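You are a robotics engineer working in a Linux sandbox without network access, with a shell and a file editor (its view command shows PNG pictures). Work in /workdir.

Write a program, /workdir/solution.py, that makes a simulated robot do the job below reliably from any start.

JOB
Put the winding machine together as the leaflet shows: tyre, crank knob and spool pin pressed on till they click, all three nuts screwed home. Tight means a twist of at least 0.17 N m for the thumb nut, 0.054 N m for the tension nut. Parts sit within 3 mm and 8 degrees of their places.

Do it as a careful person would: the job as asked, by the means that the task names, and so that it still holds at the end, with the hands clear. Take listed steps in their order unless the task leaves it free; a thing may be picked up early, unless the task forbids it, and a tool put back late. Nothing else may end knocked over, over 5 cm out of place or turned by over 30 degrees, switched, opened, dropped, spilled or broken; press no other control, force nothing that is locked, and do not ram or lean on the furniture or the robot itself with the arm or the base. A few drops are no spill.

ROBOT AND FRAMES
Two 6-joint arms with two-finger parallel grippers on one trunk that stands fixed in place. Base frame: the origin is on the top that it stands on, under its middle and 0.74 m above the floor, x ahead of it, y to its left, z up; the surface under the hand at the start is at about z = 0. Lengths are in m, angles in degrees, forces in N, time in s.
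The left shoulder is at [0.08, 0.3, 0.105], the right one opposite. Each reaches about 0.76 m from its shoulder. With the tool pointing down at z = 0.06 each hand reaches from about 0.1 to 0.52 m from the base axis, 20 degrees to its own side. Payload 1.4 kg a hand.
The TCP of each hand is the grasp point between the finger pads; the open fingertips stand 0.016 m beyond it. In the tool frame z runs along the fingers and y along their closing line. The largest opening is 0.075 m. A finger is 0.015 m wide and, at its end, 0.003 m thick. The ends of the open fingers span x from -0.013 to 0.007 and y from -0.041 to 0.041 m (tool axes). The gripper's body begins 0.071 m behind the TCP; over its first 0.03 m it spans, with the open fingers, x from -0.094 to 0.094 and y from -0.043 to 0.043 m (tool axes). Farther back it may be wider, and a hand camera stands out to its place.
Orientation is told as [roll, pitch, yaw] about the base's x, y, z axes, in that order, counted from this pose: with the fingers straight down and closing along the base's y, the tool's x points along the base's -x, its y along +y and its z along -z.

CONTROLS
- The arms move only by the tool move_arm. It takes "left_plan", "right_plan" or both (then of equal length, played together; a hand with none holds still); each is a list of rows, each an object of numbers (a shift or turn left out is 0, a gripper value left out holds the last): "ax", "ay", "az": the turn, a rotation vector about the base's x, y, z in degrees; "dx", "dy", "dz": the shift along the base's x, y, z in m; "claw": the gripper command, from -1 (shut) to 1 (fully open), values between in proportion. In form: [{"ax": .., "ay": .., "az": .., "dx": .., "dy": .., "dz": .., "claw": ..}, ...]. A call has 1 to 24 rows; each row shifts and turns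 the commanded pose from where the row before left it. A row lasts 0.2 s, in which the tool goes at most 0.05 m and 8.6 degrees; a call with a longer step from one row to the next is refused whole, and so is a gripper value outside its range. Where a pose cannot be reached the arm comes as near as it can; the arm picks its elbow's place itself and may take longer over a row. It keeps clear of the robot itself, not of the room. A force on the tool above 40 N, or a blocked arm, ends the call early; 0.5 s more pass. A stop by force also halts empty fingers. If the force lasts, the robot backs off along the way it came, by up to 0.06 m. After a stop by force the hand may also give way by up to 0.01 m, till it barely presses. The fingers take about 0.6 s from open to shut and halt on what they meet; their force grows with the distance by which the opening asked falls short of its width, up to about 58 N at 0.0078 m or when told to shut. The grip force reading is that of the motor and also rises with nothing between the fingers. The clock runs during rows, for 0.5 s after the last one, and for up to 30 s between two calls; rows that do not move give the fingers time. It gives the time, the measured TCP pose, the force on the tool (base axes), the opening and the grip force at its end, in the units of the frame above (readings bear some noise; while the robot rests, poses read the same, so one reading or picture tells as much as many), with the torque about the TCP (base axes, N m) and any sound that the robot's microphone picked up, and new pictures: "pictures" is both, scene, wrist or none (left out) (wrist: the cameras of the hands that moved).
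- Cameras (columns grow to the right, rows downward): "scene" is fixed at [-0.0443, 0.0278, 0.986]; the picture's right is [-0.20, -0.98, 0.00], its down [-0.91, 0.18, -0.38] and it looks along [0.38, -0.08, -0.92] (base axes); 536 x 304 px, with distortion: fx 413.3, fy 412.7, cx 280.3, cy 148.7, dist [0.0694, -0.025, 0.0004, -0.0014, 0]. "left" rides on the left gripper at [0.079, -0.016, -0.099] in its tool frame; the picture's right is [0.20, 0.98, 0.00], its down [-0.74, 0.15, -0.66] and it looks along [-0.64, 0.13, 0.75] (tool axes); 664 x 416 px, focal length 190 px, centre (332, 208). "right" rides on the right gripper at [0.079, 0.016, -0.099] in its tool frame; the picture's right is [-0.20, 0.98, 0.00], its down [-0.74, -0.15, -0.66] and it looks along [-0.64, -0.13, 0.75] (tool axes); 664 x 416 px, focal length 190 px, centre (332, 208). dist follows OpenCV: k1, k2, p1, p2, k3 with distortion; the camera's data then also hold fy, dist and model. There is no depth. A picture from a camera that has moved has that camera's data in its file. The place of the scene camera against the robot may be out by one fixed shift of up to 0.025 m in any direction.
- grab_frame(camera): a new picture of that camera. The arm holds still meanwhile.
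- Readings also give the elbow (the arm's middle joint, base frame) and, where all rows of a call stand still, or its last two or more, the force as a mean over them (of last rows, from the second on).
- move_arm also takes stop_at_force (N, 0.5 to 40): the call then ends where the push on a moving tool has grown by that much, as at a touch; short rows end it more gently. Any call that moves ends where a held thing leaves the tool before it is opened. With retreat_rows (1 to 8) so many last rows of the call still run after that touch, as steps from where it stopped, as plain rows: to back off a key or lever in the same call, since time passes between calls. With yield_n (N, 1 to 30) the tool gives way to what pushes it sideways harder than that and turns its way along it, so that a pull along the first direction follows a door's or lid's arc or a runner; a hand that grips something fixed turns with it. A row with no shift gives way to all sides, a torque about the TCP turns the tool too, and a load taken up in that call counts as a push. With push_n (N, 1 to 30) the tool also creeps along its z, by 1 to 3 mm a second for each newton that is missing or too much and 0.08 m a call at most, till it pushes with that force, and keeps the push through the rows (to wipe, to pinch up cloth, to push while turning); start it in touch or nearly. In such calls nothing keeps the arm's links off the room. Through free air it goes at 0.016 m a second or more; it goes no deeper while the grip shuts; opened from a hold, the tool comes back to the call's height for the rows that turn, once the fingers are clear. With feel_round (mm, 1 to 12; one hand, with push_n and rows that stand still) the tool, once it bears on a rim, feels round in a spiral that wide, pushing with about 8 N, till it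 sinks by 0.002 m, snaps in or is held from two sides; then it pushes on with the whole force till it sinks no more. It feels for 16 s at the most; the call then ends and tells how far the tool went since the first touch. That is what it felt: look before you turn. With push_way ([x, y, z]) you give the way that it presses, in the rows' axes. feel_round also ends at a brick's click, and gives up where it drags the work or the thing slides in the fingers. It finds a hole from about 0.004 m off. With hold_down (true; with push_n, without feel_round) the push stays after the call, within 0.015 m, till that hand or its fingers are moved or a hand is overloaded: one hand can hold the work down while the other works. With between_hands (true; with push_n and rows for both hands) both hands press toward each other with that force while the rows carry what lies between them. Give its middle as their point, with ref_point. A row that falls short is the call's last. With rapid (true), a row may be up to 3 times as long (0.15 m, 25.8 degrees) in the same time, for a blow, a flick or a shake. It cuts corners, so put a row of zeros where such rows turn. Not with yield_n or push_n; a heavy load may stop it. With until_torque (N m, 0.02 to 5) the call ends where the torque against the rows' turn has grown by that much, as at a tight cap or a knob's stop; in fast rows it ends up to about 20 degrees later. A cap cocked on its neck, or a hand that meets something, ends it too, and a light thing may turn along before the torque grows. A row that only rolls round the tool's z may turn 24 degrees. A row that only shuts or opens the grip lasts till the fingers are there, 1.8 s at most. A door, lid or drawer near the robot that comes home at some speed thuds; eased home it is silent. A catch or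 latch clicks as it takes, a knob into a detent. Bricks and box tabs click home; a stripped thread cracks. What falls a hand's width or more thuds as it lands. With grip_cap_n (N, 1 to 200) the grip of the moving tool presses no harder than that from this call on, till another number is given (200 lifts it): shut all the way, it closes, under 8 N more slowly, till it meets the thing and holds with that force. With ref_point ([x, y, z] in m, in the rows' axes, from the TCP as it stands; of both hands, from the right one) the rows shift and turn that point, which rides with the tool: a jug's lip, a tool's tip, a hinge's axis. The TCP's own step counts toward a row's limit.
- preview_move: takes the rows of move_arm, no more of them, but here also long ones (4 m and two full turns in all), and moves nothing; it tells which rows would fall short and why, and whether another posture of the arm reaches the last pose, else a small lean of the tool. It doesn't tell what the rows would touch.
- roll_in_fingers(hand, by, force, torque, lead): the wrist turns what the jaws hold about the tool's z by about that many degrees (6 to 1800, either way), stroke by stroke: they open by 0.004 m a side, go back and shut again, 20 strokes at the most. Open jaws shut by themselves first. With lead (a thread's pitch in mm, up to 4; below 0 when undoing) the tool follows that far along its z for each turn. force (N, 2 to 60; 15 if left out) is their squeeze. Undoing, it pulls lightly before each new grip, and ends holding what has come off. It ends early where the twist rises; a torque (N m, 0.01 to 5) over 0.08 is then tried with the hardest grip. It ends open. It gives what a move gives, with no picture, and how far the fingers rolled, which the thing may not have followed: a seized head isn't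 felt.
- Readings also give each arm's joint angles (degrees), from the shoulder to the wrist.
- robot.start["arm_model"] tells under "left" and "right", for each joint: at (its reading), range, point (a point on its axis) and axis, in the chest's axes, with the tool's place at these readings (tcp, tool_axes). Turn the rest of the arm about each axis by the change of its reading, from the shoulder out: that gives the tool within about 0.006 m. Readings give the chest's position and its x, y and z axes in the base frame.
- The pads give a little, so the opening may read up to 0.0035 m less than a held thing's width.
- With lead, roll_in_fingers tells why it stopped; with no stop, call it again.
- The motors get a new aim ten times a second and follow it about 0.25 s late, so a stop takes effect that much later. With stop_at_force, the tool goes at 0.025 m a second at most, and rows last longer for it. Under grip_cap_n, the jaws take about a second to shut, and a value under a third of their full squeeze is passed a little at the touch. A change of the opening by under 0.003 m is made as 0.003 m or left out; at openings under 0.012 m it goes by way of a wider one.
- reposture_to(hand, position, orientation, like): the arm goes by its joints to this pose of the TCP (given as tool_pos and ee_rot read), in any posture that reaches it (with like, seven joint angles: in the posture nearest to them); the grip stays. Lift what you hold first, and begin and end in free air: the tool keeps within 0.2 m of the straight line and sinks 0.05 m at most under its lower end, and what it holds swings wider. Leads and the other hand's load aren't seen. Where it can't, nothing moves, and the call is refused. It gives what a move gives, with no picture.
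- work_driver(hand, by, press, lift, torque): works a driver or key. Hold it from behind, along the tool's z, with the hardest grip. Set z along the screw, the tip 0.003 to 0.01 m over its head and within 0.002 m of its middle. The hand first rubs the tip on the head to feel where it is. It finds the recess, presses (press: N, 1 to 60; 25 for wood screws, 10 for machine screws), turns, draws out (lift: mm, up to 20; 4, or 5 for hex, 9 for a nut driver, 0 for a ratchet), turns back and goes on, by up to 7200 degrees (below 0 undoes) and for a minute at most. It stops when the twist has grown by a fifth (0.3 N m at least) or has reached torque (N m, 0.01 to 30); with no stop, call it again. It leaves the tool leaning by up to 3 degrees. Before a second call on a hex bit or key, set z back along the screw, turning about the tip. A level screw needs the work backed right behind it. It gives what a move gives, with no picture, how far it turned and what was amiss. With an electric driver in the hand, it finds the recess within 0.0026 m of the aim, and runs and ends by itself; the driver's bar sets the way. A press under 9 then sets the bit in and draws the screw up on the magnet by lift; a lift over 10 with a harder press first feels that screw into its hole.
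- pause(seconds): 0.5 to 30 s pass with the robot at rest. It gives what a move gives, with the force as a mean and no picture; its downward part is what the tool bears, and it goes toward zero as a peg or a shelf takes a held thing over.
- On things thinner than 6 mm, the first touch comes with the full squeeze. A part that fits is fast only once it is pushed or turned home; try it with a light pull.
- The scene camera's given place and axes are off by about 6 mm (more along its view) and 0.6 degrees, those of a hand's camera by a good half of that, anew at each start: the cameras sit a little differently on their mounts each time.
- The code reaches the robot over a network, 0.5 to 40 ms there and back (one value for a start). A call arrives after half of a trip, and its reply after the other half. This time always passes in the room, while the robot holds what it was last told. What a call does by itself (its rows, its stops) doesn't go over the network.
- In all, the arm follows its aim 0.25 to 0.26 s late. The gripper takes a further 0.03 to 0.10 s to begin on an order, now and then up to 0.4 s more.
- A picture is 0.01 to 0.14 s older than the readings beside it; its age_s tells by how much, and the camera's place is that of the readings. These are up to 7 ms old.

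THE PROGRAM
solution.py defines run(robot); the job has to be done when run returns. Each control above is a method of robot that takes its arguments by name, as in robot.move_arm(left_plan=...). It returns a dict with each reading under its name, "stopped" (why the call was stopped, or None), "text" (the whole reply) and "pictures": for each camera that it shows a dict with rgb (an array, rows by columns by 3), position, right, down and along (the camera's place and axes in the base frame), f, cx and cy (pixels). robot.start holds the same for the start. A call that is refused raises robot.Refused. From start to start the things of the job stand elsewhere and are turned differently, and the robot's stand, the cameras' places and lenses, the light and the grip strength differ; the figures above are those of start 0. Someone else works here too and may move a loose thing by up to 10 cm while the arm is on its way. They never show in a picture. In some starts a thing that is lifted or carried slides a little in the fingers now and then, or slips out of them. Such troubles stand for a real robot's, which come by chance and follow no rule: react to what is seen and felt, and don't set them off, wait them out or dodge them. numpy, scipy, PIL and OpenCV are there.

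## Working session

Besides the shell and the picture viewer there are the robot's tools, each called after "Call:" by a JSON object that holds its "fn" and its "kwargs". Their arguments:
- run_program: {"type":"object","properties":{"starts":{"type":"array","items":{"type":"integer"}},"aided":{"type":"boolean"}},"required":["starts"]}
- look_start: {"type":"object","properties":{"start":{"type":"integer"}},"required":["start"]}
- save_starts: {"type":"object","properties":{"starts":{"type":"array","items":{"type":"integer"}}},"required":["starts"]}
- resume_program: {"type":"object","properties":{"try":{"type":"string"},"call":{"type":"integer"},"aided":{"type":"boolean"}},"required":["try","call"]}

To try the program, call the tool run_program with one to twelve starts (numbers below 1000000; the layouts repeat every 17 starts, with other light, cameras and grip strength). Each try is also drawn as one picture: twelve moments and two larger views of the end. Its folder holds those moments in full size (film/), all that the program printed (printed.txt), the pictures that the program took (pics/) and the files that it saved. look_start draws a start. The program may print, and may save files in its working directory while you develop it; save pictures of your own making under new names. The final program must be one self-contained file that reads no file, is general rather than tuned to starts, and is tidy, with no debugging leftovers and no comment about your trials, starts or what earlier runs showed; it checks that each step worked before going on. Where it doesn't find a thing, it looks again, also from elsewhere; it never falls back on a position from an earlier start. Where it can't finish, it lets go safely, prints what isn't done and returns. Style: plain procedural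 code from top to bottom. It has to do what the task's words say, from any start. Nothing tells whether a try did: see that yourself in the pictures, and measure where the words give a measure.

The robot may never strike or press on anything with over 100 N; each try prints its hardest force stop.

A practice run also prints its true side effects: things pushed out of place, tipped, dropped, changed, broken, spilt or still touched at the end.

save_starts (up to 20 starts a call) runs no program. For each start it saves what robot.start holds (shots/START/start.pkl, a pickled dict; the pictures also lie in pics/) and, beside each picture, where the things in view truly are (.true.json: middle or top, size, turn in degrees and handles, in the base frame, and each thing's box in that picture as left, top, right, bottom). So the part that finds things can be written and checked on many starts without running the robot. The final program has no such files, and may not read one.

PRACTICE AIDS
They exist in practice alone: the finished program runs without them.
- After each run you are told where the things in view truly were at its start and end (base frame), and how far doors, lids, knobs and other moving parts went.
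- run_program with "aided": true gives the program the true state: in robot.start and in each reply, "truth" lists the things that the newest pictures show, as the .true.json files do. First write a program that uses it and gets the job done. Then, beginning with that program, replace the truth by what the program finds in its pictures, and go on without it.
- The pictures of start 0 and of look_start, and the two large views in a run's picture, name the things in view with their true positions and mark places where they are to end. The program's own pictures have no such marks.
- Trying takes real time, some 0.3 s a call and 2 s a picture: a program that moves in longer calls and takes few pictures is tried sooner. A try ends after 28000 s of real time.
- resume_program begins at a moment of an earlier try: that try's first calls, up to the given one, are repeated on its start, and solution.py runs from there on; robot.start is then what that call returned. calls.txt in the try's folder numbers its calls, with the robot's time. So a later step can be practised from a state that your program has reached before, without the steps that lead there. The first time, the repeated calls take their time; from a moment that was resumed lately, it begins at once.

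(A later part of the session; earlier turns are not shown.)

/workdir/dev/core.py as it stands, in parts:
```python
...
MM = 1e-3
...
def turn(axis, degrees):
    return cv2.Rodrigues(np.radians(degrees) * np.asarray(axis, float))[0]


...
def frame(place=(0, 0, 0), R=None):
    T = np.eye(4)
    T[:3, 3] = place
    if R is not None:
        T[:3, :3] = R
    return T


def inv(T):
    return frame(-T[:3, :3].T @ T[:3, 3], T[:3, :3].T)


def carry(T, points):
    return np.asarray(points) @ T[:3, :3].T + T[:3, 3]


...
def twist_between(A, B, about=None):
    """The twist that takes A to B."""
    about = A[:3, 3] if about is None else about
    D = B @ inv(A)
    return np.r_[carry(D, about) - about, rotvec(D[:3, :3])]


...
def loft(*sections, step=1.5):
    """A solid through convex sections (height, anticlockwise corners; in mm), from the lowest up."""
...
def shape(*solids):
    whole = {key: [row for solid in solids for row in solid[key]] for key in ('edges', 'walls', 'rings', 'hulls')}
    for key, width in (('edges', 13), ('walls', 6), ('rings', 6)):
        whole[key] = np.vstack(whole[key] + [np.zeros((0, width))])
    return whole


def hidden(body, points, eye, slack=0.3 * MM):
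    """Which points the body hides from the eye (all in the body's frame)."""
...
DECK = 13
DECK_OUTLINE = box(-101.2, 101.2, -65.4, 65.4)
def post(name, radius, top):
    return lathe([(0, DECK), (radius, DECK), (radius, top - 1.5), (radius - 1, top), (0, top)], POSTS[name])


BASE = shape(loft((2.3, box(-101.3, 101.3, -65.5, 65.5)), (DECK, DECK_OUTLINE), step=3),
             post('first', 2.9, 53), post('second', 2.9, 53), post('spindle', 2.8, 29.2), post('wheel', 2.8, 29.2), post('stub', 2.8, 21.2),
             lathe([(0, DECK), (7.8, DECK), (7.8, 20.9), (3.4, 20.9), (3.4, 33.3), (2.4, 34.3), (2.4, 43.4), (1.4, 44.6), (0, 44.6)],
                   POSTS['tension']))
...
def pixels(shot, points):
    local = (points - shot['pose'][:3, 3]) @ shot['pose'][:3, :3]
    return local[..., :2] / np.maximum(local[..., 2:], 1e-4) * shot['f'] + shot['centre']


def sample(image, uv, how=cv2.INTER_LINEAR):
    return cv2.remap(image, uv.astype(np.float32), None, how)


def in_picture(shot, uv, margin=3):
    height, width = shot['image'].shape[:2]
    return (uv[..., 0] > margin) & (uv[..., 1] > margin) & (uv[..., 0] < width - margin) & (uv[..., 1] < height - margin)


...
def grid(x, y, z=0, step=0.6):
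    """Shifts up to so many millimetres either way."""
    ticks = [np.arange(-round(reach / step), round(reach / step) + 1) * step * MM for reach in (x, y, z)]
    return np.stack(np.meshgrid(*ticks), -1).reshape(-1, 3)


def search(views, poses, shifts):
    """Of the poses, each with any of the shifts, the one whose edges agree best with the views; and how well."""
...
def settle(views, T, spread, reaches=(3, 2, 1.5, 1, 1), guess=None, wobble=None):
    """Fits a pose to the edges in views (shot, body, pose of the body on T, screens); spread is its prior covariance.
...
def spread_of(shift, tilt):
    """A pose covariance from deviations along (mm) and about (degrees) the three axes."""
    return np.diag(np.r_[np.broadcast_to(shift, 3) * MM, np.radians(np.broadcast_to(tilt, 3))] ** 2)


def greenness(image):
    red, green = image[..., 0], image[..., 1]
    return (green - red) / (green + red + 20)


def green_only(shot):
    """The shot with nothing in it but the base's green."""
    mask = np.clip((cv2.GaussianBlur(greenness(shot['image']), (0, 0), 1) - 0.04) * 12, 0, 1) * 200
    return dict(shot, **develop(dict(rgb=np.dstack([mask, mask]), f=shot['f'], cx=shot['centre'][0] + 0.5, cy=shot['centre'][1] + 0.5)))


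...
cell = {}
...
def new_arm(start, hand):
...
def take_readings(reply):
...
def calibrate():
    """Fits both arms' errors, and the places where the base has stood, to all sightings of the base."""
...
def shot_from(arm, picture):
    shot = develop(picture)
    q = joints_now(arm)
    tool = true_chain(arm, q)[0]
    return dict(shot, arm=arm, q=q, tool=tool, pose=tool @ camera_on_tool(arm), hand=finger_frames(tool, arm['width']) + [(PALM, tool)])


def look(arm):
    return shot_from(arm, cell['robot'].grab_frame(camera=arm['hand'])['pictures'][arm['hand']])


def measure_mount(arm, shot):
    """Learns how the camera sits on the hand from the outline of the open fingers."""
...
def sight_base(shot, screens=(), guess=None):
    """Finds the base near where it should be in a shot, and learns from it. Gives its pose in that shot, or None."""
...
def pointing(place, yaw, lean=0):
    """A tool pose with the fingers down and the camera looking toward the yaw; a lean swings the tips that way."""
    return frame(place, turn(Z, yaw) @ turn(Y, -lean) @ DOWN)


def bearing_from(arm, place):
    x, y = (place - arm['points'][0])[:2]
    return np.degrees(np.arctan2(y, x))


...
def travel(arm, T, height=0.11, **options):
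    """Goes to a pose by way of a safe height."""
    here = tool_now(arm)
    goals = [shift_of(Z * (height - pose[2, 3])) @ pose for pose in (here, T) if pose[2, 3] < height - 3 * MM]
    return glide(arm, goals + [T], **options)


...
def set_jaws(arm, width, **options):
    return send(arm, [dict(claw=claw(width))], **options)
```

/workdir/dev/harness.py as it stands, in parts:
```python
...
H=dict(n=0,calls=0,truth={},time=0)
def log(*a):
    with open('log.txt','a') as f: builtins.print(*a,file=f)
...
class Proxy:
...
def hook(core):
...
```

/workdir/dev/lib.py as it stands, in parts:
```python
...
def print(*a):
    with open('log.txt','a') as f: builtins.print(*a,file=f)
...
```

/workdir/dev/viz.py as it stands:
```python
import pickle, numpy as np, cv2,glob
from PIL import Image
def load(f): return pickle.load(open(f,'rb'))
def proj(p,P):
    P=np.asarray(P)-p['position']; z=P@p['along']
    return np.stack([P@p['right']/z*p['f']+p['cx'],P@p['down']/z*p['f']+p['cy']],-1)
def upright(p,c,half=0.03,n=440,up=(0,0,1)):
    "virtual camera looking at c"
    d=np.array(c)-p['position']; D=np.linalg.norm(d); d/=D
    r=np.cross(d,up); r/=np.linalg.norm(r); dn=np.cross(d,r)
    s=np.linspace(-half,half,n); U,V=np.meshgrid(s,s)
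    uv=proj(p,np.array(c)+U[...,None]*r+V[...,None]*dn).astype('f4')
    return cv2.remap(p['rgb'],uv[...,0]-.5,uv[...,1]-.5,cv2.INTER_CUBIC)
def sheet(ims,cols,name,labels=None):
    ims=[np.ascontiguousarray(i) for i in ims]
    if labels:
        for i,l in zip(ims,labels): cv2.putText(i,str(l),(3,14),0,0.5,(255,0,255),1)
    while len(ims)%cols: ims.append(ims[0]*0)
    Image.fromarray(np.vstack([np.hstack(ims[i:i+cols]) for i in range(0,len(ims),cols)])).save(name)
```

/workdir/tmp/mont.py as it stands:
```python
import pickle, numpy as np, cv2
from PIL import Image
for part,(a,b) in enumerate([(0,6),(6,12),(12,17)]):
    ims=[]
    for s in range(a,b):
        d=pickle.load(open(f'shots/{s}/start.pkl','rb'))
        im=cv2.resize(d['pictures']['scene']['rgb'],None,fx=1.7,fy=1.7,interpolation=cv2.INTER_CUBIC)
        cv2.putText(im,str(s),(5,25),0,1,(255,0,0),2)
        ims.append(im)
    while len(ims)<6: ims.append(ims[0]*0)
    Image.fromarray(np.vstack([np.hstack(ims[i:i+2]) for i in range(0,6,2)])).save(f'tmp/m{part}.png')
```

```bash
cd /workdir; cat src/p4_arm.py src/p5_move.py; cat dev/harness.py dev/exp.py; cat solution.py
```

```text
JOINTS = [0, 1, 3, 4, 5, 6]
DOWN = np.diag([-1.0, 1, -1])
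BACKLASH = np.radians(0.08)
ARM_ERRORS = np.r_[[6 * MM] * 3, np.radians([1] * 3), np.radians([2.5] * 6), [3 * MM] * 3, np.radians([0.3] * 3)]
JOINT_NOISE = np.radians(0.1)
cell = {}


def tool_reading(reply, hand):
    return frame(reply[hand + '_tool_pos'], Rotation.from_euler('xyz', reply[hand + '_ee_rot'], degrees=True).as_matrix() @ DOWN)


def camera_reading(picture):
    return frame(picture['position'], Rotation.from_matrix(np.c_[picture['right'], picture['down'], picture['along']]).as_matrix())


def new_arm(start, hand):
    model, chest = start['arm_model'][hand], np.array(start['chest position'])
    at = np.radians(model['at'])[JOINTS]
    return dict(hand=hand, side=1 if hand == 'left' else -1, at=at, q=at, slack=np.zeros(6), errors=np.zeros(18),
                limits=np.radians(model['range'])[JOINTS] + np.radians([1, -1]),
                points=np.array(model['point'])[JOINTS] + chest, axes=unit(np.array(model['axis'])[JOINTS]),
                tool=frame(model['tcp'] + chest, Rotation.from_matrix(np.transpose(model['tool_axes'])).as_matrix()),
                mount=inv(tool_reading(start, hand)) @ camera_reading(start['pictures'][hand]),
                width=start[hand + '_width'], covariance=np.diag(ARM_ERRORS ** 2), sightings=[], mount_terms=(np.zeros((6, 6)), np.zeros(6)))


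def chain(arm, q, root=np.eye(4)):
    """The tool's pose at these joint angles, with a point on each joint's axis and its direction."""
    T, points, axes = root, [], []
    for point, axis, angle in zip(arm['points'], arm['axes'], q - arm['at']):
        points.append(T[:3, :3] @ point + T[:3, 3])
        axes.append(T[:3, :3] @ axis)
        R = cv2.Rodrigues(angle * axis)[0]
        T = T @ frame(point - R @ point, R)
    return T @ arm['tool'], np.array(points), np.array(axes)


def true_chain(arm, q):
    """The same with the arm's errors as far as they have been learnt."""
    return chain(arm, q + arm['errors'][6:12], nudged(np.eye(4), arm['errors'][:6], arm['points'][0]))


def joints_now(arm):
    return arm['q'] - BACKLASH * arm['slack']


def tool_now(arm):
    return true_chain(arm, joints_now(arm))[0]


def camera_on_tool(arm):
    return nudged(arm['mount'], arm['errors'][12:])


def solve(arm, T, q, model=true_chain):
    """Joint angles within their limits that put the tool at T, its place before its bearing; and what is left over."""
    weight = np.array([1, 1, 1, 0.03, 0.03, 0.03])
    low, high = arm['limits'].T
    for _ in range(30):
        pose, points, axes = model(arm, q)
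        miss, rates = twist_between(pose, T), screws(points, axes, pose[:3, 3]) * weight[:, None]
        free = np.ones(6, bool)
        for _ in range(2):
            step = np.linalg.solve((rates * free).T @ (rates * free) + 1e-7 * np.eye(6), (rates * free).T @ (miss * weight))
            free &= ~((q <= low) & (step < 0) | (q >= high) & (step > 0))
        if abs(step).max() < 1e-4:
            break
        q = np.clip(q + step * min(1, 0.5 / abs(step).max()), low, high)
    return q, miss


def take_readings(reply):
    cell['reply'] = reply
    for hand, arm in cell['arms'].items():
        rough = np.radians(reply[hand + '_joint angles'])[JOINTS]
        pose, points, axes = chain(arm, rough)
        weight = np.array([1, 1, 1, 0.06, 0.06, 0.06])
        rates = screws(points, axes, pose[:3, 3]) * weight[:, None]
        q = rough + np.linalg.solve(rates.T @ rates + 0.06 ** 2 * np.eye(6), rates.T @ (twist_between(pose, tool_reading(reply, hand)) * weight))
        arm['slack'] = np.clip(arm['slack'] + (q - arm['q']) / 0.004, -1, 1)
        arm.update(q=q, width=reply[hand + '_width'], force=np.array(reply[hand + '_force']))
    return reply


def camera_rates(arm, q, about):
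    """The camera's pose, and its twists about a point per unit of each of the arm's errors."""
    tool, points, axes = true_chain(arm, q)
    camera = tool @ camera_on_tool(arm)
    root, eye, turned = np.tile(arm['points'][0], (3, 1)), np.tile(camera[:3, 3], (3, 1)), tool[:3, :3]
    return camera, np.c_[np.eye(6)[:, :3], screws(root, np.eye(3), about), screws(points, axes, about),
                         np.r_[turned, 0 * turned], screws(eye, turned.T, about)]


def calibrate():
    """Fits both arms' errors, and the places where the base has stood, to all sightings of the base."""
    arms, places = list(cell['arms'].values()), cell['places']
    size = 36 + 3 * len(places)
    for _ in range(2):
        H = np.diag(np.r_[ARM_ERRORS ** -2, ARM_ERRORS ** -2, np.full(size - 36, 100.0)])
        b = -np.diag(H) * np.r_[arms[0]['errors'], arms[1]['errors'], np.zeros(size - 36)]
        for k, arm in enumerate(arms):
            mount = slice(18 * k + 12, 18 * k + 18)
            info, seen = arm['mount_terms']
            H[mount, mount] += info
            b[mount] += info @ (seen - arm['errors'][12:])
            for q, index, camera_on_base, info in arm['sightings']:
                base = places[index]
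                camera, rates = camera_rates(arm, q, base[:3, 3])
                miss = twist_between(camera, base @ camera_on_base, base[:3, 3])
                axes = np.kron(np.eye(2), base[:3, :3])
                info = axes @ info @ axes.T
                info = np.linalg.solve(np.eye(6) + info @ rates[:, 6:12] @ rates[:, 6:12].T * JOINT_NOISE ** 2, info)
                info = info / (1 + miss @ info @ miss / 40)
                row = np.zeros((6, size))
                row[:, 18 * k:18 * k + 18], row[:, 36 + 3 * index:39 + 3 * index] = rates, -np.eye(6)[:, [0, 1, 5]]
                H, b = H + row.T @ info @ row, b + row.T @ info @ miss
        covariance = np.linalg.inv(H)
        step = covariance @ b
        for k, arm in enumerate(arms):
            own = np.r_[18 * k:18 * k + 18, size - 3:size]
            arm.update(errors=arm['errors'] + step[18 * k:18 * k + 18], covariance=covariance[np.ix_(own, own)])
        for index, (x, y, yaw) in enumerate(step[36:].reshape(-1, 3)):
            places[index] = nudged(places[index], np.array([x, y, 0, 0, 0, yaw]))


def finger_frames(tool, width):
    return [(FINGERS[side], tool @ frame((0, side * width / 2, 0))) for side in (1, -1)]


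def shot_from(arm, picture):
    shot = develop(picture)
    q = joints_now(arm)
    tool = true_chain(arm, q)[0]
    return dict(shot, arm=arm, q=q, tool=tool, pose=tool @ camera_on_tool(arm), hand=finger_frames(tool, arm['width']) + [(PALM, tool)])


def look(arm):
    return shot_from(arm, cell['robot'].grab_frame(camera=arm['hand'])['pictures'][arm['hand']])


def measure_mount(arm, shot):
    """Learns how the camera sits on the hand from the outline of the open fingers."""
    shot = dict(shot, pose=arm['mount'])
    steps = np.arange(-10, 11) * MM
    shifts = np.stack(np.meshgrid(steps, steps, steps), -1).reshape(-1, 3)
    fingers = finger_frames(np.eye(4), arm['width'])
    upper = [(shape(loft((-200, box(-70, 20, -70, 70)), (-42, box(-70, 20, -70, 70)), step=200)), np.eye(4))]
    merit = np.zeros(len(shifts))
    for body, T in fingers:
        points, _, normal, outline = visible_edges(shot, body, T, upper)
        uv = pixels(shot, points[outline] + shifts[:, None])
        across = sample(shot['gx'], uv).sum(2) * normal[outline, 0] + sample(shot['gy'], uv).sum(2) * normal[outline, 1]
        merit += np.sqrt(abs(across)).sum(1)
    eye = frame(arm['mount'][:3, 3])
    views = [(shot, body, inv(eye) @ T, upper) for body, T in fingers]
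    pose, info, found = settle(views, eye, spread_of(3, 0.3), (2, 1.5, 1, 1, 1), frame(shifts[merit.argmax()]) @ eye)
    seen = -twist_between(eye, pose)
    arm['mount_terms'] = (np.linalg.solve(np.eye(6) + info @ spread_of(0.2, 0.2), info), seen)
    arm['errors'][12:] = seen
    return found


def base_spread(shot):
    """How far off the base may appear in a shot, as a covariance."""
    arm = shot['arm']
    rates = camera_rates(arm, shot['q'], cell['places'][-1][:3, 3])[1]
    both = np.c_[rates, -np.eye(6)[:, [0, 1, 5]]]
    return both @ arm['covariance'] @ both.T + rates[:, 6:12] @ rates[:, 6:12].T * JOINT_NOISE ** 2


def sight_base(shot, screens=(), guess=None):
    """Finds the base near where it should be in a shot, and learns from it. Gives its pose in that shot, or None."""
    base, spread = cell['places'][-1], base_spread(shot)
    screens = shot['hand'] + list(screens)
    doubt = np.sqrt(np.trace(spread[:3, :3]) + 0.01 * np.trace(spread[3:, 3:]))
    guesses = [base if guess is None else guess]
    if doubt > 2 * MM:
        top = shape(loft((DECK - 0.1, DECK_OUTLINE), (DECK, DECK_OUTLINE), step=4))
        guesses.append(settle([(green_only(shot), top, np.eye(4), screens)], base, 4 * spread, (20, 14, 10, 6, 3, 2), guesses[0])[0])
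    fits = [settle([(shot, BASE, np.eye(4), screens)], base, 4 * spread, guess=guess) for guess in guesses]
    pose, info, found = max(fits, key=lambda fit: fit[2])
    shot['found'] = found
    if found < 0.35:
        return None
    axes = np.kron(np.eye(2), pose[:3, :3])
    shot['arm']['sightings'].append((shot['q'], len(cell['places']) - 1, inv(pose) @ shot['pose'], axes.T @ info @ axes / 4))
    return pose
ROW_KEYS = ('dx', 'dy', 'dz', 'ax', 'ay', 'az')


def pointing(place, yaw, lean=0):
    """A tool pose with the fingers down and the camera looking toward the yaw; a lean swings the tips that way."""
    return frame(place, turn(Z, yaw) @ turn(Y, -lean) @ DOWN)


def bearing_from(arm, place):
    x, y = (place - arm['points'][0])[:2]
    return np.degrees(np.arctan2(y, x))


def posture(arm, T):
    """Joint angles for a pose, and by how many degrees the tool's bearing falls short (180 if its place does)."""
    q, miss = solve(arm, T, np.radians([-bearing_from(arm, T[:3, 3]), 20, 100, 60, 90, 0]))
    return q, np.degrees(np.linalg.norm(miss[3:])) if np.linalg.norm(miss[:3]) < 4 * MM else 180


def claw(width):
    return float(np.clip(width / 0.0375 - 1, -1, 1))


def send(arm, rows, **options):
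    for k in range(0, len(rows), 24):
        reply = take_readings(cell['robot'].move_arm(**{arm['hand'] + '_plan': rows[k:k + 24]}, **options))
        if reply['stopped']:
            break
    return reply


def row_between(A, B):
    step = twist_between(A, B)
    return dict(zip(ROW_KEYS, np.r_[step[:3], np.degrees(step[3:])].tolist()))


def sweep(arm, start, end, pace):
    """Postures from one to another, a row apart: round the arm's foot, the height changing evenly."""
    foot = true_chain(arm, start)[1][0]
    ends = [true_chain(arm, q)[0] for q in (start, end)]
    polar = np.array([[np.hypot(*(T[:2, 3] - foot[:2])), np.arctan2(*(T[1::-1, 3] - foot[1::-1])), T[2, 3]] for T in ends])
    way = np.linalg.norm((polar[1] - polar[0]) * [1, polar[:, 0].max(), 1])
    count = int(np.ceil(max(way / pace, np.linalg.norm(twist_between(*ends)[3:]) / np.radians(7.5), 0.01)))
    while True:
        path = []
        for share in np.arange(1, count) / count:
            q = start + share * (end - start)
            radius, angle, height = polar[0] + share * (polar[1] - polar[0])
            place = foot[0] + radius * np.cos(angle), foot[1] + radius * np.sin(angle), height
            path.append(solve(arm, frame(place, true_chain(arm, q)[0][:3, :3]), q)[0])
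        poses = [chain(arm, q)[0] for q in [start] + path + [end]]
        steps = np.array([twist_between(*pair) for pair in zip(poses, poses[1:])])
        if max(np.linalg.norm(steps[:, :3], axis=1).max() / 0.049, np.linalg.norm(steps[:, 3:], axis=1).max() / np.radians(8.5)) < 1:
            return path + [end]
        count += 1 + count // 8


def glide(arm, goals, pace=0.045, width=None, **options):
    """Takes the tool through poses, each reached as nearly as the arm can."""
    path = [joints_now(arm)]
    for T in goals:
        path += sweep(arm, path[-1], posture(arm, T)[0], pace)
    poses = [chain(arm, q)[0] for q in path]
    rows = [row_between(*pair) for pair in zip(poses, poses[1:])]
    if width is not None:
        rows[0]['claw'] = claw(width)
    return send(arm, rows, **options)


def shift_of(way):
    return frame(np.array(way, float))


def travel(arm, T, height=0.11, **options):
    """Goes to a pose by way of a safe height."""
    here = tool_now(arm)
    goals = [shift_of(Z * (height - pose[2, 3])) @ pose for pose in (here, T) if pose[2, 3] < height - 3 * MM]
    return glide(arm, goals + [T], **options)


def arrive(arm, T, within=1.0 * MM, tries=4):
    """Corrects the last move until the tool is there."""
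    for _ in range(tries):
        miss = twist_between(tool_now(arm), T)
        if np.linalg.norm(miss * [1, 1, 0.6, 0.04, 0.04, 0.02]) < within:
            break
        glide(arm, [T])


def set_jaws(arm, width, **options):
    return send(arm, [dict(claw=claw(width))], **options)
import os; os.environ['OMP_NUM_THREADS']=os.environ['OPENBLAS_NUM_THREADS']='1'
import builtins,pickle,time,numpy as np,cv2,traceback,sys
cv2.setNumThreads(1)
np.set_printoptions(precision=1,suppress=True,linewidth=200)
H=dict(n=0,calls=0,truth={},time=0)
def log(*a):
    with open('log.txt','a') as f: builtins.print(*a,file=f)
def note_truth(r):
    T={}
    for t in r.get('truth') or []: T.setdefault(t['name'],[]).append(t)
    for k,v in T.items():
        old=[o for o in H['truth'].get(k,[]) if len(v)==1 and k in('spacer','thumb nut','tension disc') and np.linalg.norm(np.subtract(o['centre'],v[0]['centre']))>0.012]
        H['truth'][k]=v+old[:1]
    H['last']=T
class Proxy:
    def __init__(s,robot): s.r=robot; s.start=robot.start; note_truth(s.start)
    def __getattr__(s,name):
        f=getattr(s.r,name)
        def call(**kw):
            H['calls']+=1
            r=f(**kw); note_truth(r)
            if name=='grab_frame': return r
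            if 'time' not in r: log('  #%d'%H['calls'],name,r['text'][:300]); return r
            H['time']=r['time']
            hs=[h for h in('left','right') if h+'_plan' in kw or kw.get('hand')==h] or ['left','right']
            opt={k:v for k,v in kw.items() if not k.endswith('_plan') and k!='hand'}
            ex=[l for l in r['text'].split('\n') if l and not l.startswith(('time','left_','right_','chest','left joints','right joints','pictures','truth','truly'))]
            for h in hs:
                rows=kw.get(h+'_plan',[]); d=np.array([[w.get(k,0) for k in('dx','dy','dz')] for w in rows]).reshape(-1,3).sum(0)*1e3
                cl=[(w['claw']+1)*37.5 for w in rows if 'claw' in w]
                log('  #%d t%.1f %s %s n%d d%s%s %s-> p%s F%s T%s w%.1f g%.0f'%(H['calls'],r['time'],h[0],name if name!='move_arm' else '',len(rows),d,' c%.0f'%cl[-1] if cl else '',opt or '',np.array(r[h+'_tool_pos'])*1e3,np.array(r[h+'_force']).round().astype(int),r[h+'_ft_torque'],r[h+'_width']*1e3,r[h+'_gripper_force']),r['stopped'] or '',' | '.join(ex)[:500])
            return r
        return call
def hook(core):
    "save every shot's picture and pose"
    core.print=log; orig=core.shot_from
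    def shot_from(arm,picture):
        sh=orig(arm,picture); sh['n']=H['n']; os.makedirs('sh',exist_ok=True)
        cv2.imwrite('sh/%03d.png'%H['n'],picture['rgb'][...,::-1])
        pickle.dump(dict(hand=arm['hand'],q=sh['q'],tool=sh['tool'],pose=sh['pose'],width=arm['width'],truth=H.get('last'),base=list(core.cell.get('places',[])),call=H['calls'],time=H['time']),open('sh/%03d.pkl'%H['n'],'wb'))
        log('  shot %d %s'%(H['n'],arm['hand'][0])); H['n']+=1
        return sh
    core.shot_from=shot_from
def load_shot(core,d,n):
    m=pickle.load(open('%s/sh/%03d.pkl'%(d,n),'rb')); rgb=cv2.imread('%s/sh/%03d.png'%(d,n))[...,::-1].copy()
    return dict(core.develop(dict(rgb=rgb,f=190.5,cx=332,cy=208)),**{**m,'hand':core.finger_frames(m['tool'],m['width'])+[(core.PALM,m['tool'])]},side=m['hand'],n=n)
def which(start):
    for s in range(17):
        d=pickle.load(open('/workdir/shots/%d/start.pkl'%s,'rb'))
        if np.allclose(d['left_tool_pos']+d['right_tool_pos'],list(start['left_tool_pos'])+list(start['right_tool_pos']),atol=4e-4): return s
def preload(core,robot,s):
    "offline calibration of a start; gives truth->own frame"
    arms,places,Tb=pickle.load(open('/workdir/tmp/cal%d.pkl'%s,'rb'))
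    core.cell.update(robot=robot,arms=arms,places=places); core.take_readings(robot.start)
    for a in arms.values(): a['sightings']=a['sightings'][::2]
    H['M']=places[0]@core.inv(Tb); H['core']=core
def true(name,k=0):
    t=H['truth'][name][k]; return H['core'].carry(H['M'],np.array(t['centre']))
def rel(name):
    "truth of things in the base's frame"
    c=H['core']; b=H['truth']['winding machine base'][0]; Tb=c.frame(np.r_[b['centre'][:2],0],c.turn(c.Z,b['yaw']))
    return [(c.carry(c.inv(Tb),np.array(t['centre']))*1e3,'yaw',(t['yaw']-b['yaw']+180)%360-180,'tilt',t['tilt'],t['foot_top_z']) for t in H['last'].get(name,[])]
from harness import *
import core; hook(core)
from core import *
I=np.eye(4)
TN={'spindle':'winder spindle','tyre':'rubber tyre','wheel':'drive wheel','bar':'bearing bar','disc':'tension disc','crank':'crank arm','knob':'crank knob','bobbin':'steel bobbin','spool':'winder spool'}
# hand, width, tip height over foot, height, grip
P={'spindle':('left',12,18,46,25),'tyre':('left',26,2.5,10,6),'wheel':('right',17.7,18,46,40),'spacer':('right',15.3,9,20,25),'bar':('right',30,0.5,8,50),'thumb nut':('right',24,4.5,14,25),
'disc':('left',26,-1,6,20),'tension nut':('left',21.2,4.5,14,25),'crank':('right',19,1.5,19,30),'knob':('left',16.6,13,28,50),'spool pin':('left',20,2.5,57,50),'bobbin':('left',20,1.5,12,20),'spool':('left',28,28,43,20)}
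def yaw_of(T): return np.degrees(np.arctan2(T[1,0],T[0,0]))
def up(mm): return shift_of(Z*mm*MM)
def tpose(name,k=0):
    t=H['truth'][TN.get(name,name)][k]; c=carry(H['M'],np.array(t['centre']))
    return frame(c,turn(Z,t['yaw']+yaw_of(H['M'])))@frame((-0.013 if name=='crank' else 0,0,-P[name][3]/2*MM))
def pick(name,T,yaw,at=(0,0)):
    h,w,tip,ht,g=P[name]; A=cell['arms'][h]; body=BODIES[name]
    def G(T,y): return pointing(carry(T,np.r_[at,tip+16.5]*MM),y)
    hov=max(25,ht-tip+12); az=bearing_from(A,T[:3,3]); y1=yaw+(70 if (yaw-az+180)%360-180<0 else -70)
    travel(A,up(hov)@G(T,y1),width=0.06); s1=look(A); glide(A,[up(hov)@G(T,yaw)]); s2=look(A)
    views=[(s,body,I,s['hand']) for s in(s1,s2)]
    poses=[T,T@frame(R=turn(Z,180))] if name=='bar' else [T,T@frame((0.026,0,0),turn(Z,180))] if name=='crank' else [T]
    T1,m=search(views,poses,grid(5,5,1.6,0.8))
    T2,info,f=settle(views,T1,spread_of((2,2,1.5),(0.3,0.3,3 if name in('bar','crank','wheel') else 0.01)),(1.5,1,1,1),wobble=spread_of(0.3,0.15))
    log('PICK',name,'merit %.2f found %.2f'%(m,f),(T2-T)[:3,3]*1e3,yaw_of(T2)-yaw_of(T))
    if name in('bar','crank'): yaw+=(yaw_of(T2)-yaw+90)%180-90
    glide(A,[up(hov)@G(T2,yaw)],width=(w+14)*MM); glide(A,[up(3)@G(T2,yaw)],pace=0.02); arrive(A,G(T2,yaw)); look(A)
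    set_jaws(A,0,grip_cap_n=g); held=inv(tool_now(A))@T2; held[1,3]=0 if name not in('bar','crank') else held[1,3]-carry(held,np.r_[at,0]*MM)[1]
    log('  prior',held[:3,3]*1e3)
    held=inhand(A,name,held,look(A)); glide(A,[up(25)@tool_now(A)],pace=0.015)
    return A,held
def inhand(A,name,held,s):
    T=s['tool']@held; R=s['tool'][:3,:3]; views=[(s,BODIES[name],I,s['hand'])]; K=np.kron(np.eye(2),R)
    T1,m=search(views,[T],grid(4,1,0,0.5)@R.T)
    T2,info,f=settle(views,T,K@spread_of((2,0.5,0.4),(0.7,2,2 if name in('bar','crank','wheel') else 0.01))@K.T,(1.5,1,1,1),guess=T1)
    held=inv(s['tool'])@T2; log('  HELD merit %.2f found %.2f'%(m,f),held[:3,3]*1e3,'axis',np.degrees(held[:2,2]))
    return held
def seatpose(post,z,yaw=0): return cell['places'][-1]@frame(np.r_[POSTS[post] if isinstance(post,str) else post,z]*MM,turn(Z,yaw))
def hover(A,name,held,S,top,yaw,screens=(),height=0.125):
    "S seat pose; gives tool pose at seat and refined held"
    def tool_for(S,held):
        if name in('bar','crank','wheel'): return S@inv(held)
        T=pointing((0,0,0),yaw); a=(T@held)[:3,2]; R=cv2.Rodrigues(np.cross(a,Z))[0]; T=frame(R=R)@T
        return shift_of(S[:3,3]-(T@held)[:3,3])@T
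    lift=top-S[2,3]*1e3+3
    travel(A,up(lift+6)@tool_for(S,held),height); arrive(A,up(lift)@tool_for(S,held),2*MM,2); s=look(A)
    held=inhand(A,name,held,s); Pb=sight_base(s,[(BODIES[name],s['tool']@held)]+list(screens)); B=cell['places'][-1]
    log('  base found %.2f'%s['found'],(Pb@inv(B)@S-S)[:3,3]*1e3); S=shift_of((Pb@inv(B)@S-S)[:3,3])@S
    return tool_for(S,held),held,lift
def state(A,T,tag=''):
    d=twist_between(T,tool_now(A)); log('   >>',tag,d[:3]*1e3,np.degrees(d[3:])); return d[2]*1e3
def setup(robot):
    s=which(robot.start); preload(core,Proxy(robot),s); return s,cell['arms']['left'],cell['arms']['right']
def home(A): travel(A,pointing((0.27,0.3*A['side'],0.14),0),0.13)
import sys; sys.path.insert(0,'/workdir/dev')
from exp import *
def run(robot):
    s,L,R=setup(robot)
    name,post,z,top={5:('spindle','spindle',14,29.5),9:('spacer','first',13,53),0:('disc','tension',21,45),16:('wheel','wheel',14,29.5)}[s]
    T=tpose(name); A=cell['arms'][P[name][0]]
    A,held=pick(name,T,bearing_from(A,T[:3,3])+(45 if s==0 else 0))
    S=seatpose(post,z); yaw=bearing_from(A,S[:3,3])
    if name=='wheel': S=S@frame(R=turn(Z,yaw-yaw_of(S)-(yaw_of(tool_now(A))-180-yaw_of(tool_now(A)@held))))
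    G,held,lift=hover(A,name,held,S,top,yaw)
    for off in((0,0),(1,0),(-1,0),(0,1),(0,-1),(2,0),(-2,0),(0,2),(0,-2),(3,0),(0,-3)):
        o=shift_of(turn(Z,yaw)@np.r_[off,0]*MM)
        glide(A,[up(lift+3)@o@G],pace=0.01); arrive(A,up(lift-1)@o@G,0.6*MM,5); log('TRY',off); state(A,G,'start')
        send(A,[{}]*10,push_n=4); d=state(A,G,'pushed')
        if d>lift-8:
            send(A,[{}]*2,push_n=8,feel_round=4); d=state(A,G,'felt')
        t=tool_now(A); glide(A,[up(4)@t],pace=0.004); glide(A,[up(lift+4-d)@t],pace=0.004); held=inhand(A,name,held,look(A))
```

View /workdir/start0/pics/000_scene.png

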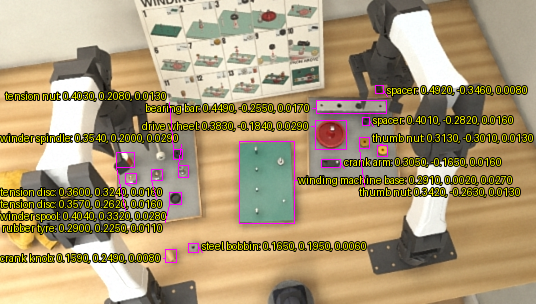

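```bash
cd /workdir; head -30 runs/012_start0/log.txt; cat dev/mont.py; ls runs/012_start0; cat shots/0/pics/*scene*.true.json | head -c 3000
```

```text
  #1 t1.6 l  n5 d[-30.9  25.4 -54.9] c60 -> p[363.8 321.2  56.8] F[ 2 -1  2] T[0.01, 0.06, 0.07] w59.9 g0  
  shot 0 l
  #3 t4.2 l  n10 d[-2.   0.3 -2.5] -> p[360.2 321.7  51.6] F[-1  0 -1] T[0.03, -0.07, -0.06] w59.9 g0  
  shot 1 l
PICK disc merit 0.59 found 0.70 [-2.9  1.7  1.3] 2.4626646677461395e-07
  #5 t5.6 l  n1 d[-1.3  1.1  4. ] c40 -> p[359.5 322.4  55.5] F[2 0 1] T[-0.03, 0.03, -0.02] w40.0 g0  
  #6 t6.5 l  n2 d[ -0.8   0.6 -21.9] -> p[358.4 322.1  43.7] F[0 0 5] T[0.04, -0.15, 0.0] w40.0 g0  
  #7 t7.3 l  n1 d[  0.2   0.6 -13.4] -> p[358.2 320.9  43. ] F[-5  0 12] T[0.02, -0.6, 0.11] w39.8 g0  
  #8 t8.0 l  n1 d[  0.4   1.6 -12.7] -> p[358.4 321.4  42.5] F[-4  0 18] T[0.07, -0.77, 0.04] w39.8 g0  
  #9 t8.8 l  n1 d[  0.1   1.2 -12.4] -> p[358.5 321.   41. ] F[-4  0 26] T[0.12, -0.97, 0.06] w39.6 g0  
  #10 t9.5 l  n1 d[ -0.    1.5 -11.1] -> p[357.5 320.9  38.6] F[-7  1 30] T[0.15, -1.28, 0.09] w39.6 g0  
  shot 2 l
  #12 t12.3 l  n1 d[0. 0. 0.] c0 {'grip_cap_n': 20}-> p[371.6 309.2  36.8] F[-2 -2 27] T[0.39, -0.72, 0.01] w0.0 g20  
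  prior [-2.   0.  21.1]
  shot 3 l
  HELD merit 0.02 found 0.13 [ 1.3  0.6 21.1] axis [ 1.  -4.4]
  #14 t13.4 l  n2 d[ 0.2  0.1 25. ] -> p[373.7 309.5  41.7] F[-4 -3 15] T[0.18, -0.48, -0.08] w0.0 g19  
  #15 t17.5 l  n18 d[ -37.3 -346.7   37.7] -> p[321.3 -17.2  48.4] F[ 3 -4  1] T[0.08, 0.02, -0.01] w0.0 g19  
  #16 t18.6 l  n2 d[ 14.6 -19.6  24.6] -> p[335.1 -37.9  72.1] F[-8  8 -3] T[0.02, -0.06, 0.03] w0.0 g19  
  #17 t19.3 l  n1 d[1.3 1.6 0.9] -> p[337.1 -36.6  73.2] F[-2  2 -2] T[-0.02, 0.01, 0.09] w0.0 g20  
  shot 4 l
  HELD merit 0.04 found 0.14 [ 5.2  0.6 21.1] axis [ 1.5 -4.4]
  base found 0.68 [ 0.8 -0.5  0.9]
  #19 t20.2 l  n1 d[ 2.7 -3.4  3.4] -> p[339.  -39.8  76.4] F[ 7 -6  1] T[0.04, 0.04, -0.05] w0.0 g19  
  #20 t20.9 l  n1 d[ 0.7 -0.2 -3.7] -> p[340.3 -40.5  71.9] F[ 2 -2  2] T[0.01, 0.03, 0.06] w0.0 g20  
  #21 t21.9 l  n1 d[-0.4  0.4  0.5] -> p[339.8 -40.3  74.6] F[ 6 -8  4] T[0.07, 0.05, -0.03] w0.0 g20  
  #22 t22.6 l  n1 d[-0.1  0.3 -1.9] -> p[339.6 -39.5  72.2] F[ 0 -1  0] T[-0.01, 0.02, 0.03] w0.0 g19  
  #23 t23.6 l  n1 d[ 0.1 -0.5  0.5] -> p[339.  -39.8  69.8] F[ 8 -9  3] T[0.03, 0.08, 0.02] w0.0 g19  
  #24 t24.4 l  n1 d[ 0.7 -0.5  3.4] -> p[340.8 -39.9  76.3] F[-6  7 -3] T[-0.04, -0.02, 0.02] w0.0 g19  
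TRY (0, 0)
import sys;sys.path.insert(0,'/workdir/dev')
from viz import *
# usage: mont.py run cols half k n1 n2 ...   crops round the fingertips
d=sys.argv[1]; cols,half,k=int(sys.argv[2]),int(sys.argv[3]),float(sys.argv[4]); ims=[];lab=[]
for n in sys.argv[5:]:
    dd=d
    if ':' in n: dd,n=n.split(':')
    im=cv2.imread('/workdir/runs/%s/sh/%03d.png'%(dd,int(n)))[::-1,::-1,::-1]
    if half: im=im[max(0,228-half):228+half,332-half:332+half]
    ims.append(cv2.resize(im,None,fx=k,fy=k,interpolation=cv2.INTER_CUBIC)); lab.append(n)
sheet(ims,cols,'/workdir/tmp/a.png',lab)
calls.txt
film
film.png
log.txt
pics
printed.txt
sh
solution.py
{"time_s": 0.0, "things": [{"name": "winding machine base", "centre": [0.291, 0.002, 0.027], "size": [0.204, 0.132, 0.053], "yaw": 171.0, "tilt": 0, "foot_top_z": [0.0, 0.053], "box": [239, 141, 294, 223]}, {"name": "winder spindle", "centre": [0.354, 0.2, 0.029], "size": [0.022, 0.021, 0.046], "yaw": -93.0, "tilt": 0, "foot_top_z": [0.006, 0.052], "box": [178, 165, 188, 177]}, {"name": "drive wheel", "centre": [0.383, -0.184, 0.029], "size": [0.076, 0.076, 0.046], "yaw": -102.0, "tilt": 0, "foot_top_z": [0.006, 0.052], "box": [315, 120, 346, 149]}, {"name": "spacer", "centre": [0.492, -0.346, 0.008], "size": [0.016, 0.015, 0.02], "yaw": 81.0, "tilt": 90, "foot_top_z": [-0.003, 0.019], "box": [375, 85, 383, 93]}, {"name": "spacer", "centre": [0.401, -0.282, 0.016], "size": [0.016, 0.015, 0.02], "yaw": -31.0, "tilt": 0, "foot_top_z": [0.006, 0.026], "box": [362, 117, 369, 125]}, {"name": "bearing bar", "centre": [0.449, -0.255, 0.017], "size": [0.182, 0.03, 0.008], "yaw": -102.0, "tilt": 0, "foot_top_z": [0.013, 0.021], "box": [316, 100, 386, 113]}, {"name": "crank arm", "centre": [0.305, -0.165, 0.016], "size": [0.045, 0.019, 0.019], "yaw":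 -102.0, "tilt": 0, "foot_top_z": [0.006, 0.025], "box": [321, 159, 340, 167]}, {"name": "steel bobbin", "centre": [0.165, 0.195, 0.006], "size": [0.02, 0.02, 0.012], "yaw": -102.0, "tilt": 0, "foot_top_z": [0.0, 0.012], "box": [188, 243, 198, 252]}, {"name": "tension disc", "centre": [0.36, 0.324, 0.016], "size": [0.026, 0.026, 0.006], "yaw": -93.0, "tilt": 0, "foot_top_z": [0.013, 0.019], "box": [125, 173, 136, 183]}, {"name": "tension disc", "centre": [0.357, 0.262, 0.016], "size": [0.026, 0.026, 0.006], "yaw": -93.0, "tilt": 0, "foot_top_z": [0.013, 0.019], "box": [151, 169, 162, 180]}, {"name": "winder spool", "centre": [0.404, 0.332, 0.028], "size": [0.028, 0.027, 0.043], "yaw": 17.0, "tilt": 0, "foot_top_z": [0.006, 0.049], "box": [116, 152, 134, 167]}, {"name": "rubber tyre", "centre": [0.29, 0.225, 0.011], "size": [0.026, 0.026, 0.01], "yaw": -76.0, "tilt": 0, "foot_top_z": [0.006, 0.016], "box": [169, 192, 181, 204]}, {"name": "thumb nut", "centre": [0.313, -0.301, 0.013], "size": [0.025, 0.025, 0.014], "yaw": 9.0, "tilt": 0, "foot_top_z": [0.006, 0.02], "box": [377, 145, 387, 156]}, {"name": "thumb nut", "centre": [0.342, -0.263, 0.013], "size": [0.025, 0.025, 0.014], "yaw": 164.0, "tilt": 0, "foot_top_z": [0.006, 0.02], "box": [359, 137, 369, 148]}, {"name": "crank knob", "centre": [0.159, 0.249, 0.008], "size": [0.017, 0.017, 0.028], "yaw": 117.0, "tilt": 89, "foot_top_z": [-0.002, 0.018], "box": [165, 249, 176, 262]}, {"name": "tension nut", "centre": [0.403, 0.208, 0.013], "size": [0.022, 0.022, 0.014], "yaw": -9.0, "tilt": 0, "foot_top_z": [0.006, 0.02], "box": [173, 149, 182, 159]}]}
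```

```bash
cd /workdir; python dev/mont.py 012_start0 2 150 2 0 1 2 3; ls pics; ls start0/pics
```

```text
000_left.json
000_left.png
000_right.json
000_right.png
000_scene.json
000_scene.png
```

View /workdir/tmp/a.png

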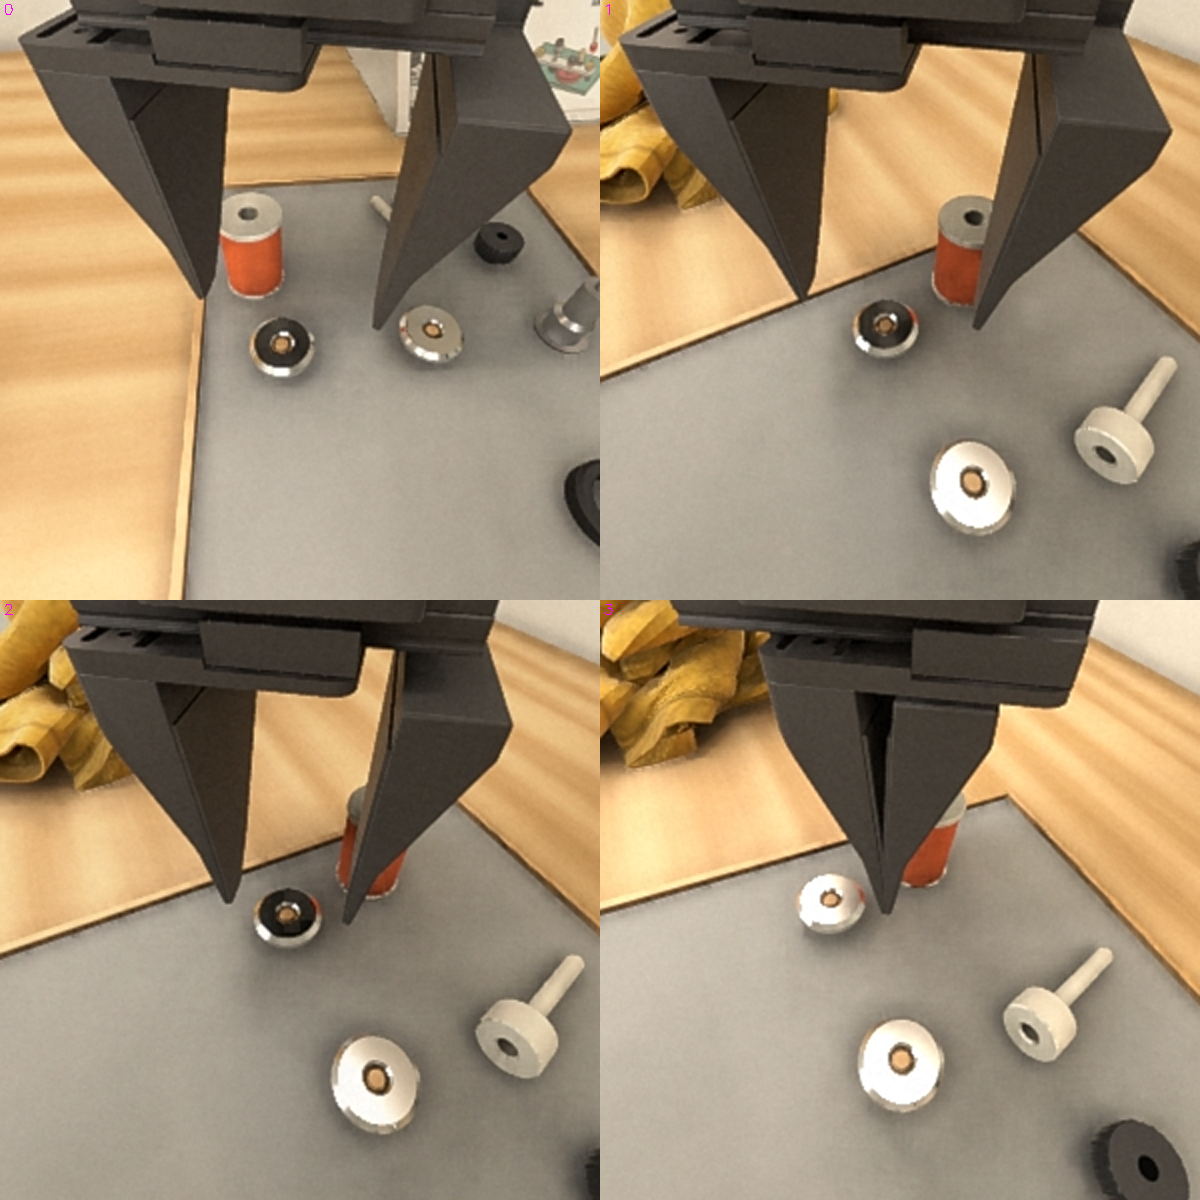

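```bash
cd /workdir
cat > src/p6_base.py <<'E'
PINS = shape(*[post(name, 2.9, top) for name, top in (('first', 53), ('second', 53), ('spindle', 29.2), ('wheel', 29.2), ('tension', 44.6))])
CALIBRATION_STATIONS = [(-45, 0.24, 0.17, 0), (-60, 0.3, 0.13, 25), (-75, 0.24, 0.13, 0), (-45, 0.34, 0.11, 0), (-20, 0.33, 0.13, 0),
                        (-10, 0.26, 0.22, 20), (15, 0.24, 0.15, 0), (-30, 0.2, 0.12, -15), (-40, 0.38, 0.2, 25), (-30, 0.3, 0.11, -15)]


def yaw_of(T):
    return np.degrees(np.arctan2(T[1, 0], T[0, 0]))


def wrapped(degrees, period=360):
    return (degrees + period / 2) % period - period / 2


def polar(arm, bearing, radius, height):
    """A place round the arm's foot; bearings count away from the other arm."""
    return np.r_[(arm['points'][0] + radius * turn(Z, bearing * arm['side'])[:, 0])[:2], height]


def unscreened(shot, points):
    """Which points lie in a shot and are not behind the hand."""
    eye = shot['pose'][:3, 3]
    free = in_picture(shot, pixels(shot, points))
    for body, T in shot['hand']:
        free[free] = ~hidden(body, carry(inv(T), points[free]), carry(inv(T), eye), -2 * MM)
    return free


def spot_base(shot):
    """Where a shot shows a green plate of the base's size, either way round; None if nowhere."""
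    step = 4 * MM
    ground = np.dstack(np.meshgrid(np.arange(-0.1, 0.7, step), np.arange(-0.45, 0.45, step), DECK * MM))
    green = sample(greenness(shot['image']), pixels(shot, ground)) > 0.07
    seen = unscreened(shot, ground.reshape(-1, 3)).reshape(green.shape)
    evidence = (seen * np.where(green, 1, -0.3)).astype(np.float32)
    around = np.dstack(np.meshgrid(*[np.arange(-36, 37) * step / MM] * 2))
    best = 0.3, None
    for yaw in range(0, 180, 3):
        outside = (abs(around @ turn(Z, yaw)[:2, :2]) - DECK_OUTLINE[2]).max(2)
        kernel = (outside < 20) * np.where(outside < 0, 1, -1) / np.sum(outside < 0)
        merit = cv2.filter2D(evidence, -1, kernel, borderType=cv2.BORDER_CONSTANT)
        if merit.max() > best[0]:
            best = merit.max(), frame(ground.reshape(-1, 3)[merit.argmax()] * [1, 1, 0], turn(Z, yaw))
    return best[1]


def right_way_round(shot, rough):
    """The base's pose in a shot, told from its half turn by the posts; None if they don't tell."""
    top = shape(loft((DECK - 0.1, DECK_OUTLINE), (DECK, DECK_OUTLINE), step=4))
    spread = spread_of(15, (4, 4, 6))
    pose = settle([(green_only(shot), top, np.eye(4), shot['hand'])], rough, spread, (10, 6, 4, 3, 2))[0]
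    fits = [settle([(shot, BASE, np.eye(4), shot['hand'])], pose @ frame(R=turn(Z, yaw)), spread)[0] for yaw in (0, 180)]
    merits = [search([(shot, PINS, np.eye(4), shot['hand'])], [fit], grid(2, 2, 0, 1))[1] for fit in fits]
    print('way round', np.round(merits, 2).tolist())
    return fits[np.argmax(merits)] if max(merits) > min(merits) + 0.1 else None


def station_pose(arm, station, target):
    """The tool at a station (bearing, radius, height, lean) with its camera turned toward a target."""
    place = polar(arm, *station[:3])
    ahead = bearing_from(arm, place)
    toward = np.degrees(np.arctan2(*(target - place + 0.03 * turn(Z, ahead)[:, 0])[1::-1]))
    return pointing(place, ahead + np.clip(wrapped(toward - ahead), -100, 100), station[3])


def find_base(arm):
    """Looks for the base from one station after another, and notes where it stands."""
    for station in CALIBRATION_STATIONS:
        travel(arm, station_pose(arm, station, np.array([0.3, 0, 0])))
        shot = look(arm)
        rough = spot_base(shot)
        pose = None if rough is None else right_way_round(shot, rough)
        if pose is not None:
            cell['places'].append(frame(pose[:3, 3] * [1, 1, 0], turn(Z, yaw_of(pose))))
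            calibrate()
            if sight_base(shot, guess=pose) is not None:
                calibrate()
                return True
            cell['places'].pop()
    return False


def learn_arm(arm):
    """Pictures the base from many postures, to learn how the arm differs from its readings."""
    for station in CALIBRATION_STATIONS:
        travel(arm, station_pose(arm, station, cell['places'][-1][:3, 3]))
        shot = look(arm)
        rough = None if arm['sightings'] else spot_base(shot)
        pose = sight_base(shot, guess=None if rough is None else right_way_round(shot, rough))
        print('learn', shot['found'], None if pose is None else twist_between(cell['places'][-1], pose) * [1e3, 1e3, 1e3, 57, 57, 57])
        calibrate()
    return len(arm['sightings']) > 4


def park(arm):
    travel(arm, pointing(polar(arm, 15, 0.22, 0.16), 15 * arm['side']), 0.13)
E
cat dev/build.py; python dev/build.py
cat > solution.py <<'E'
import sys; sys.path.insert(0,'/workdir/dev')
from harness import *
import core; hook(core)
from core import *
def run(robot):
    robot=Proxy(robot)
    cell.update(robot=robot,arms={h:new_arm(robot.start,h) for h in('left','right')},places=[])
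    take_readings(robot.start)
    L,R=cell['arms'].values()
    for A in (L,R): log('mount',measure_mount(A,shot_from(A,robot.start['pictures'][A['hand']])),A['errors'][12:15]*1e3)
    log('FOUND',find_base(L))
    for A in (L,R):
        log('LEARN',learn_arm(A))
        set_jaws(A,0)
        for r,z,bs in((0.2,0.13,(-75,-45,-10,25,60)),(0.29,0.12,(45,20,-5,-30,-55)),(0.37,0.11,(-35,-12,12,35))):
            for b in bs:
                travel(A,pointing(polar(A,b,r,z),b*A['side'])); s=look(A); log('SURVEY',s['n'],A['hand'],b,r)
        set_jaws(A,0.075)
        park(A)
    pickle.dump((cell['arms'],cell['places'],H['truth']),open('cell.pkl','wb'))
E
```

```text
import glob
def text(): return '\n\n'.join(open(f).read() for f in sorted(glob.glob('/workdir/src/p*.py')))
if __name__=='__main__': open('/workdir/dev/core.py','w').write(text())
```

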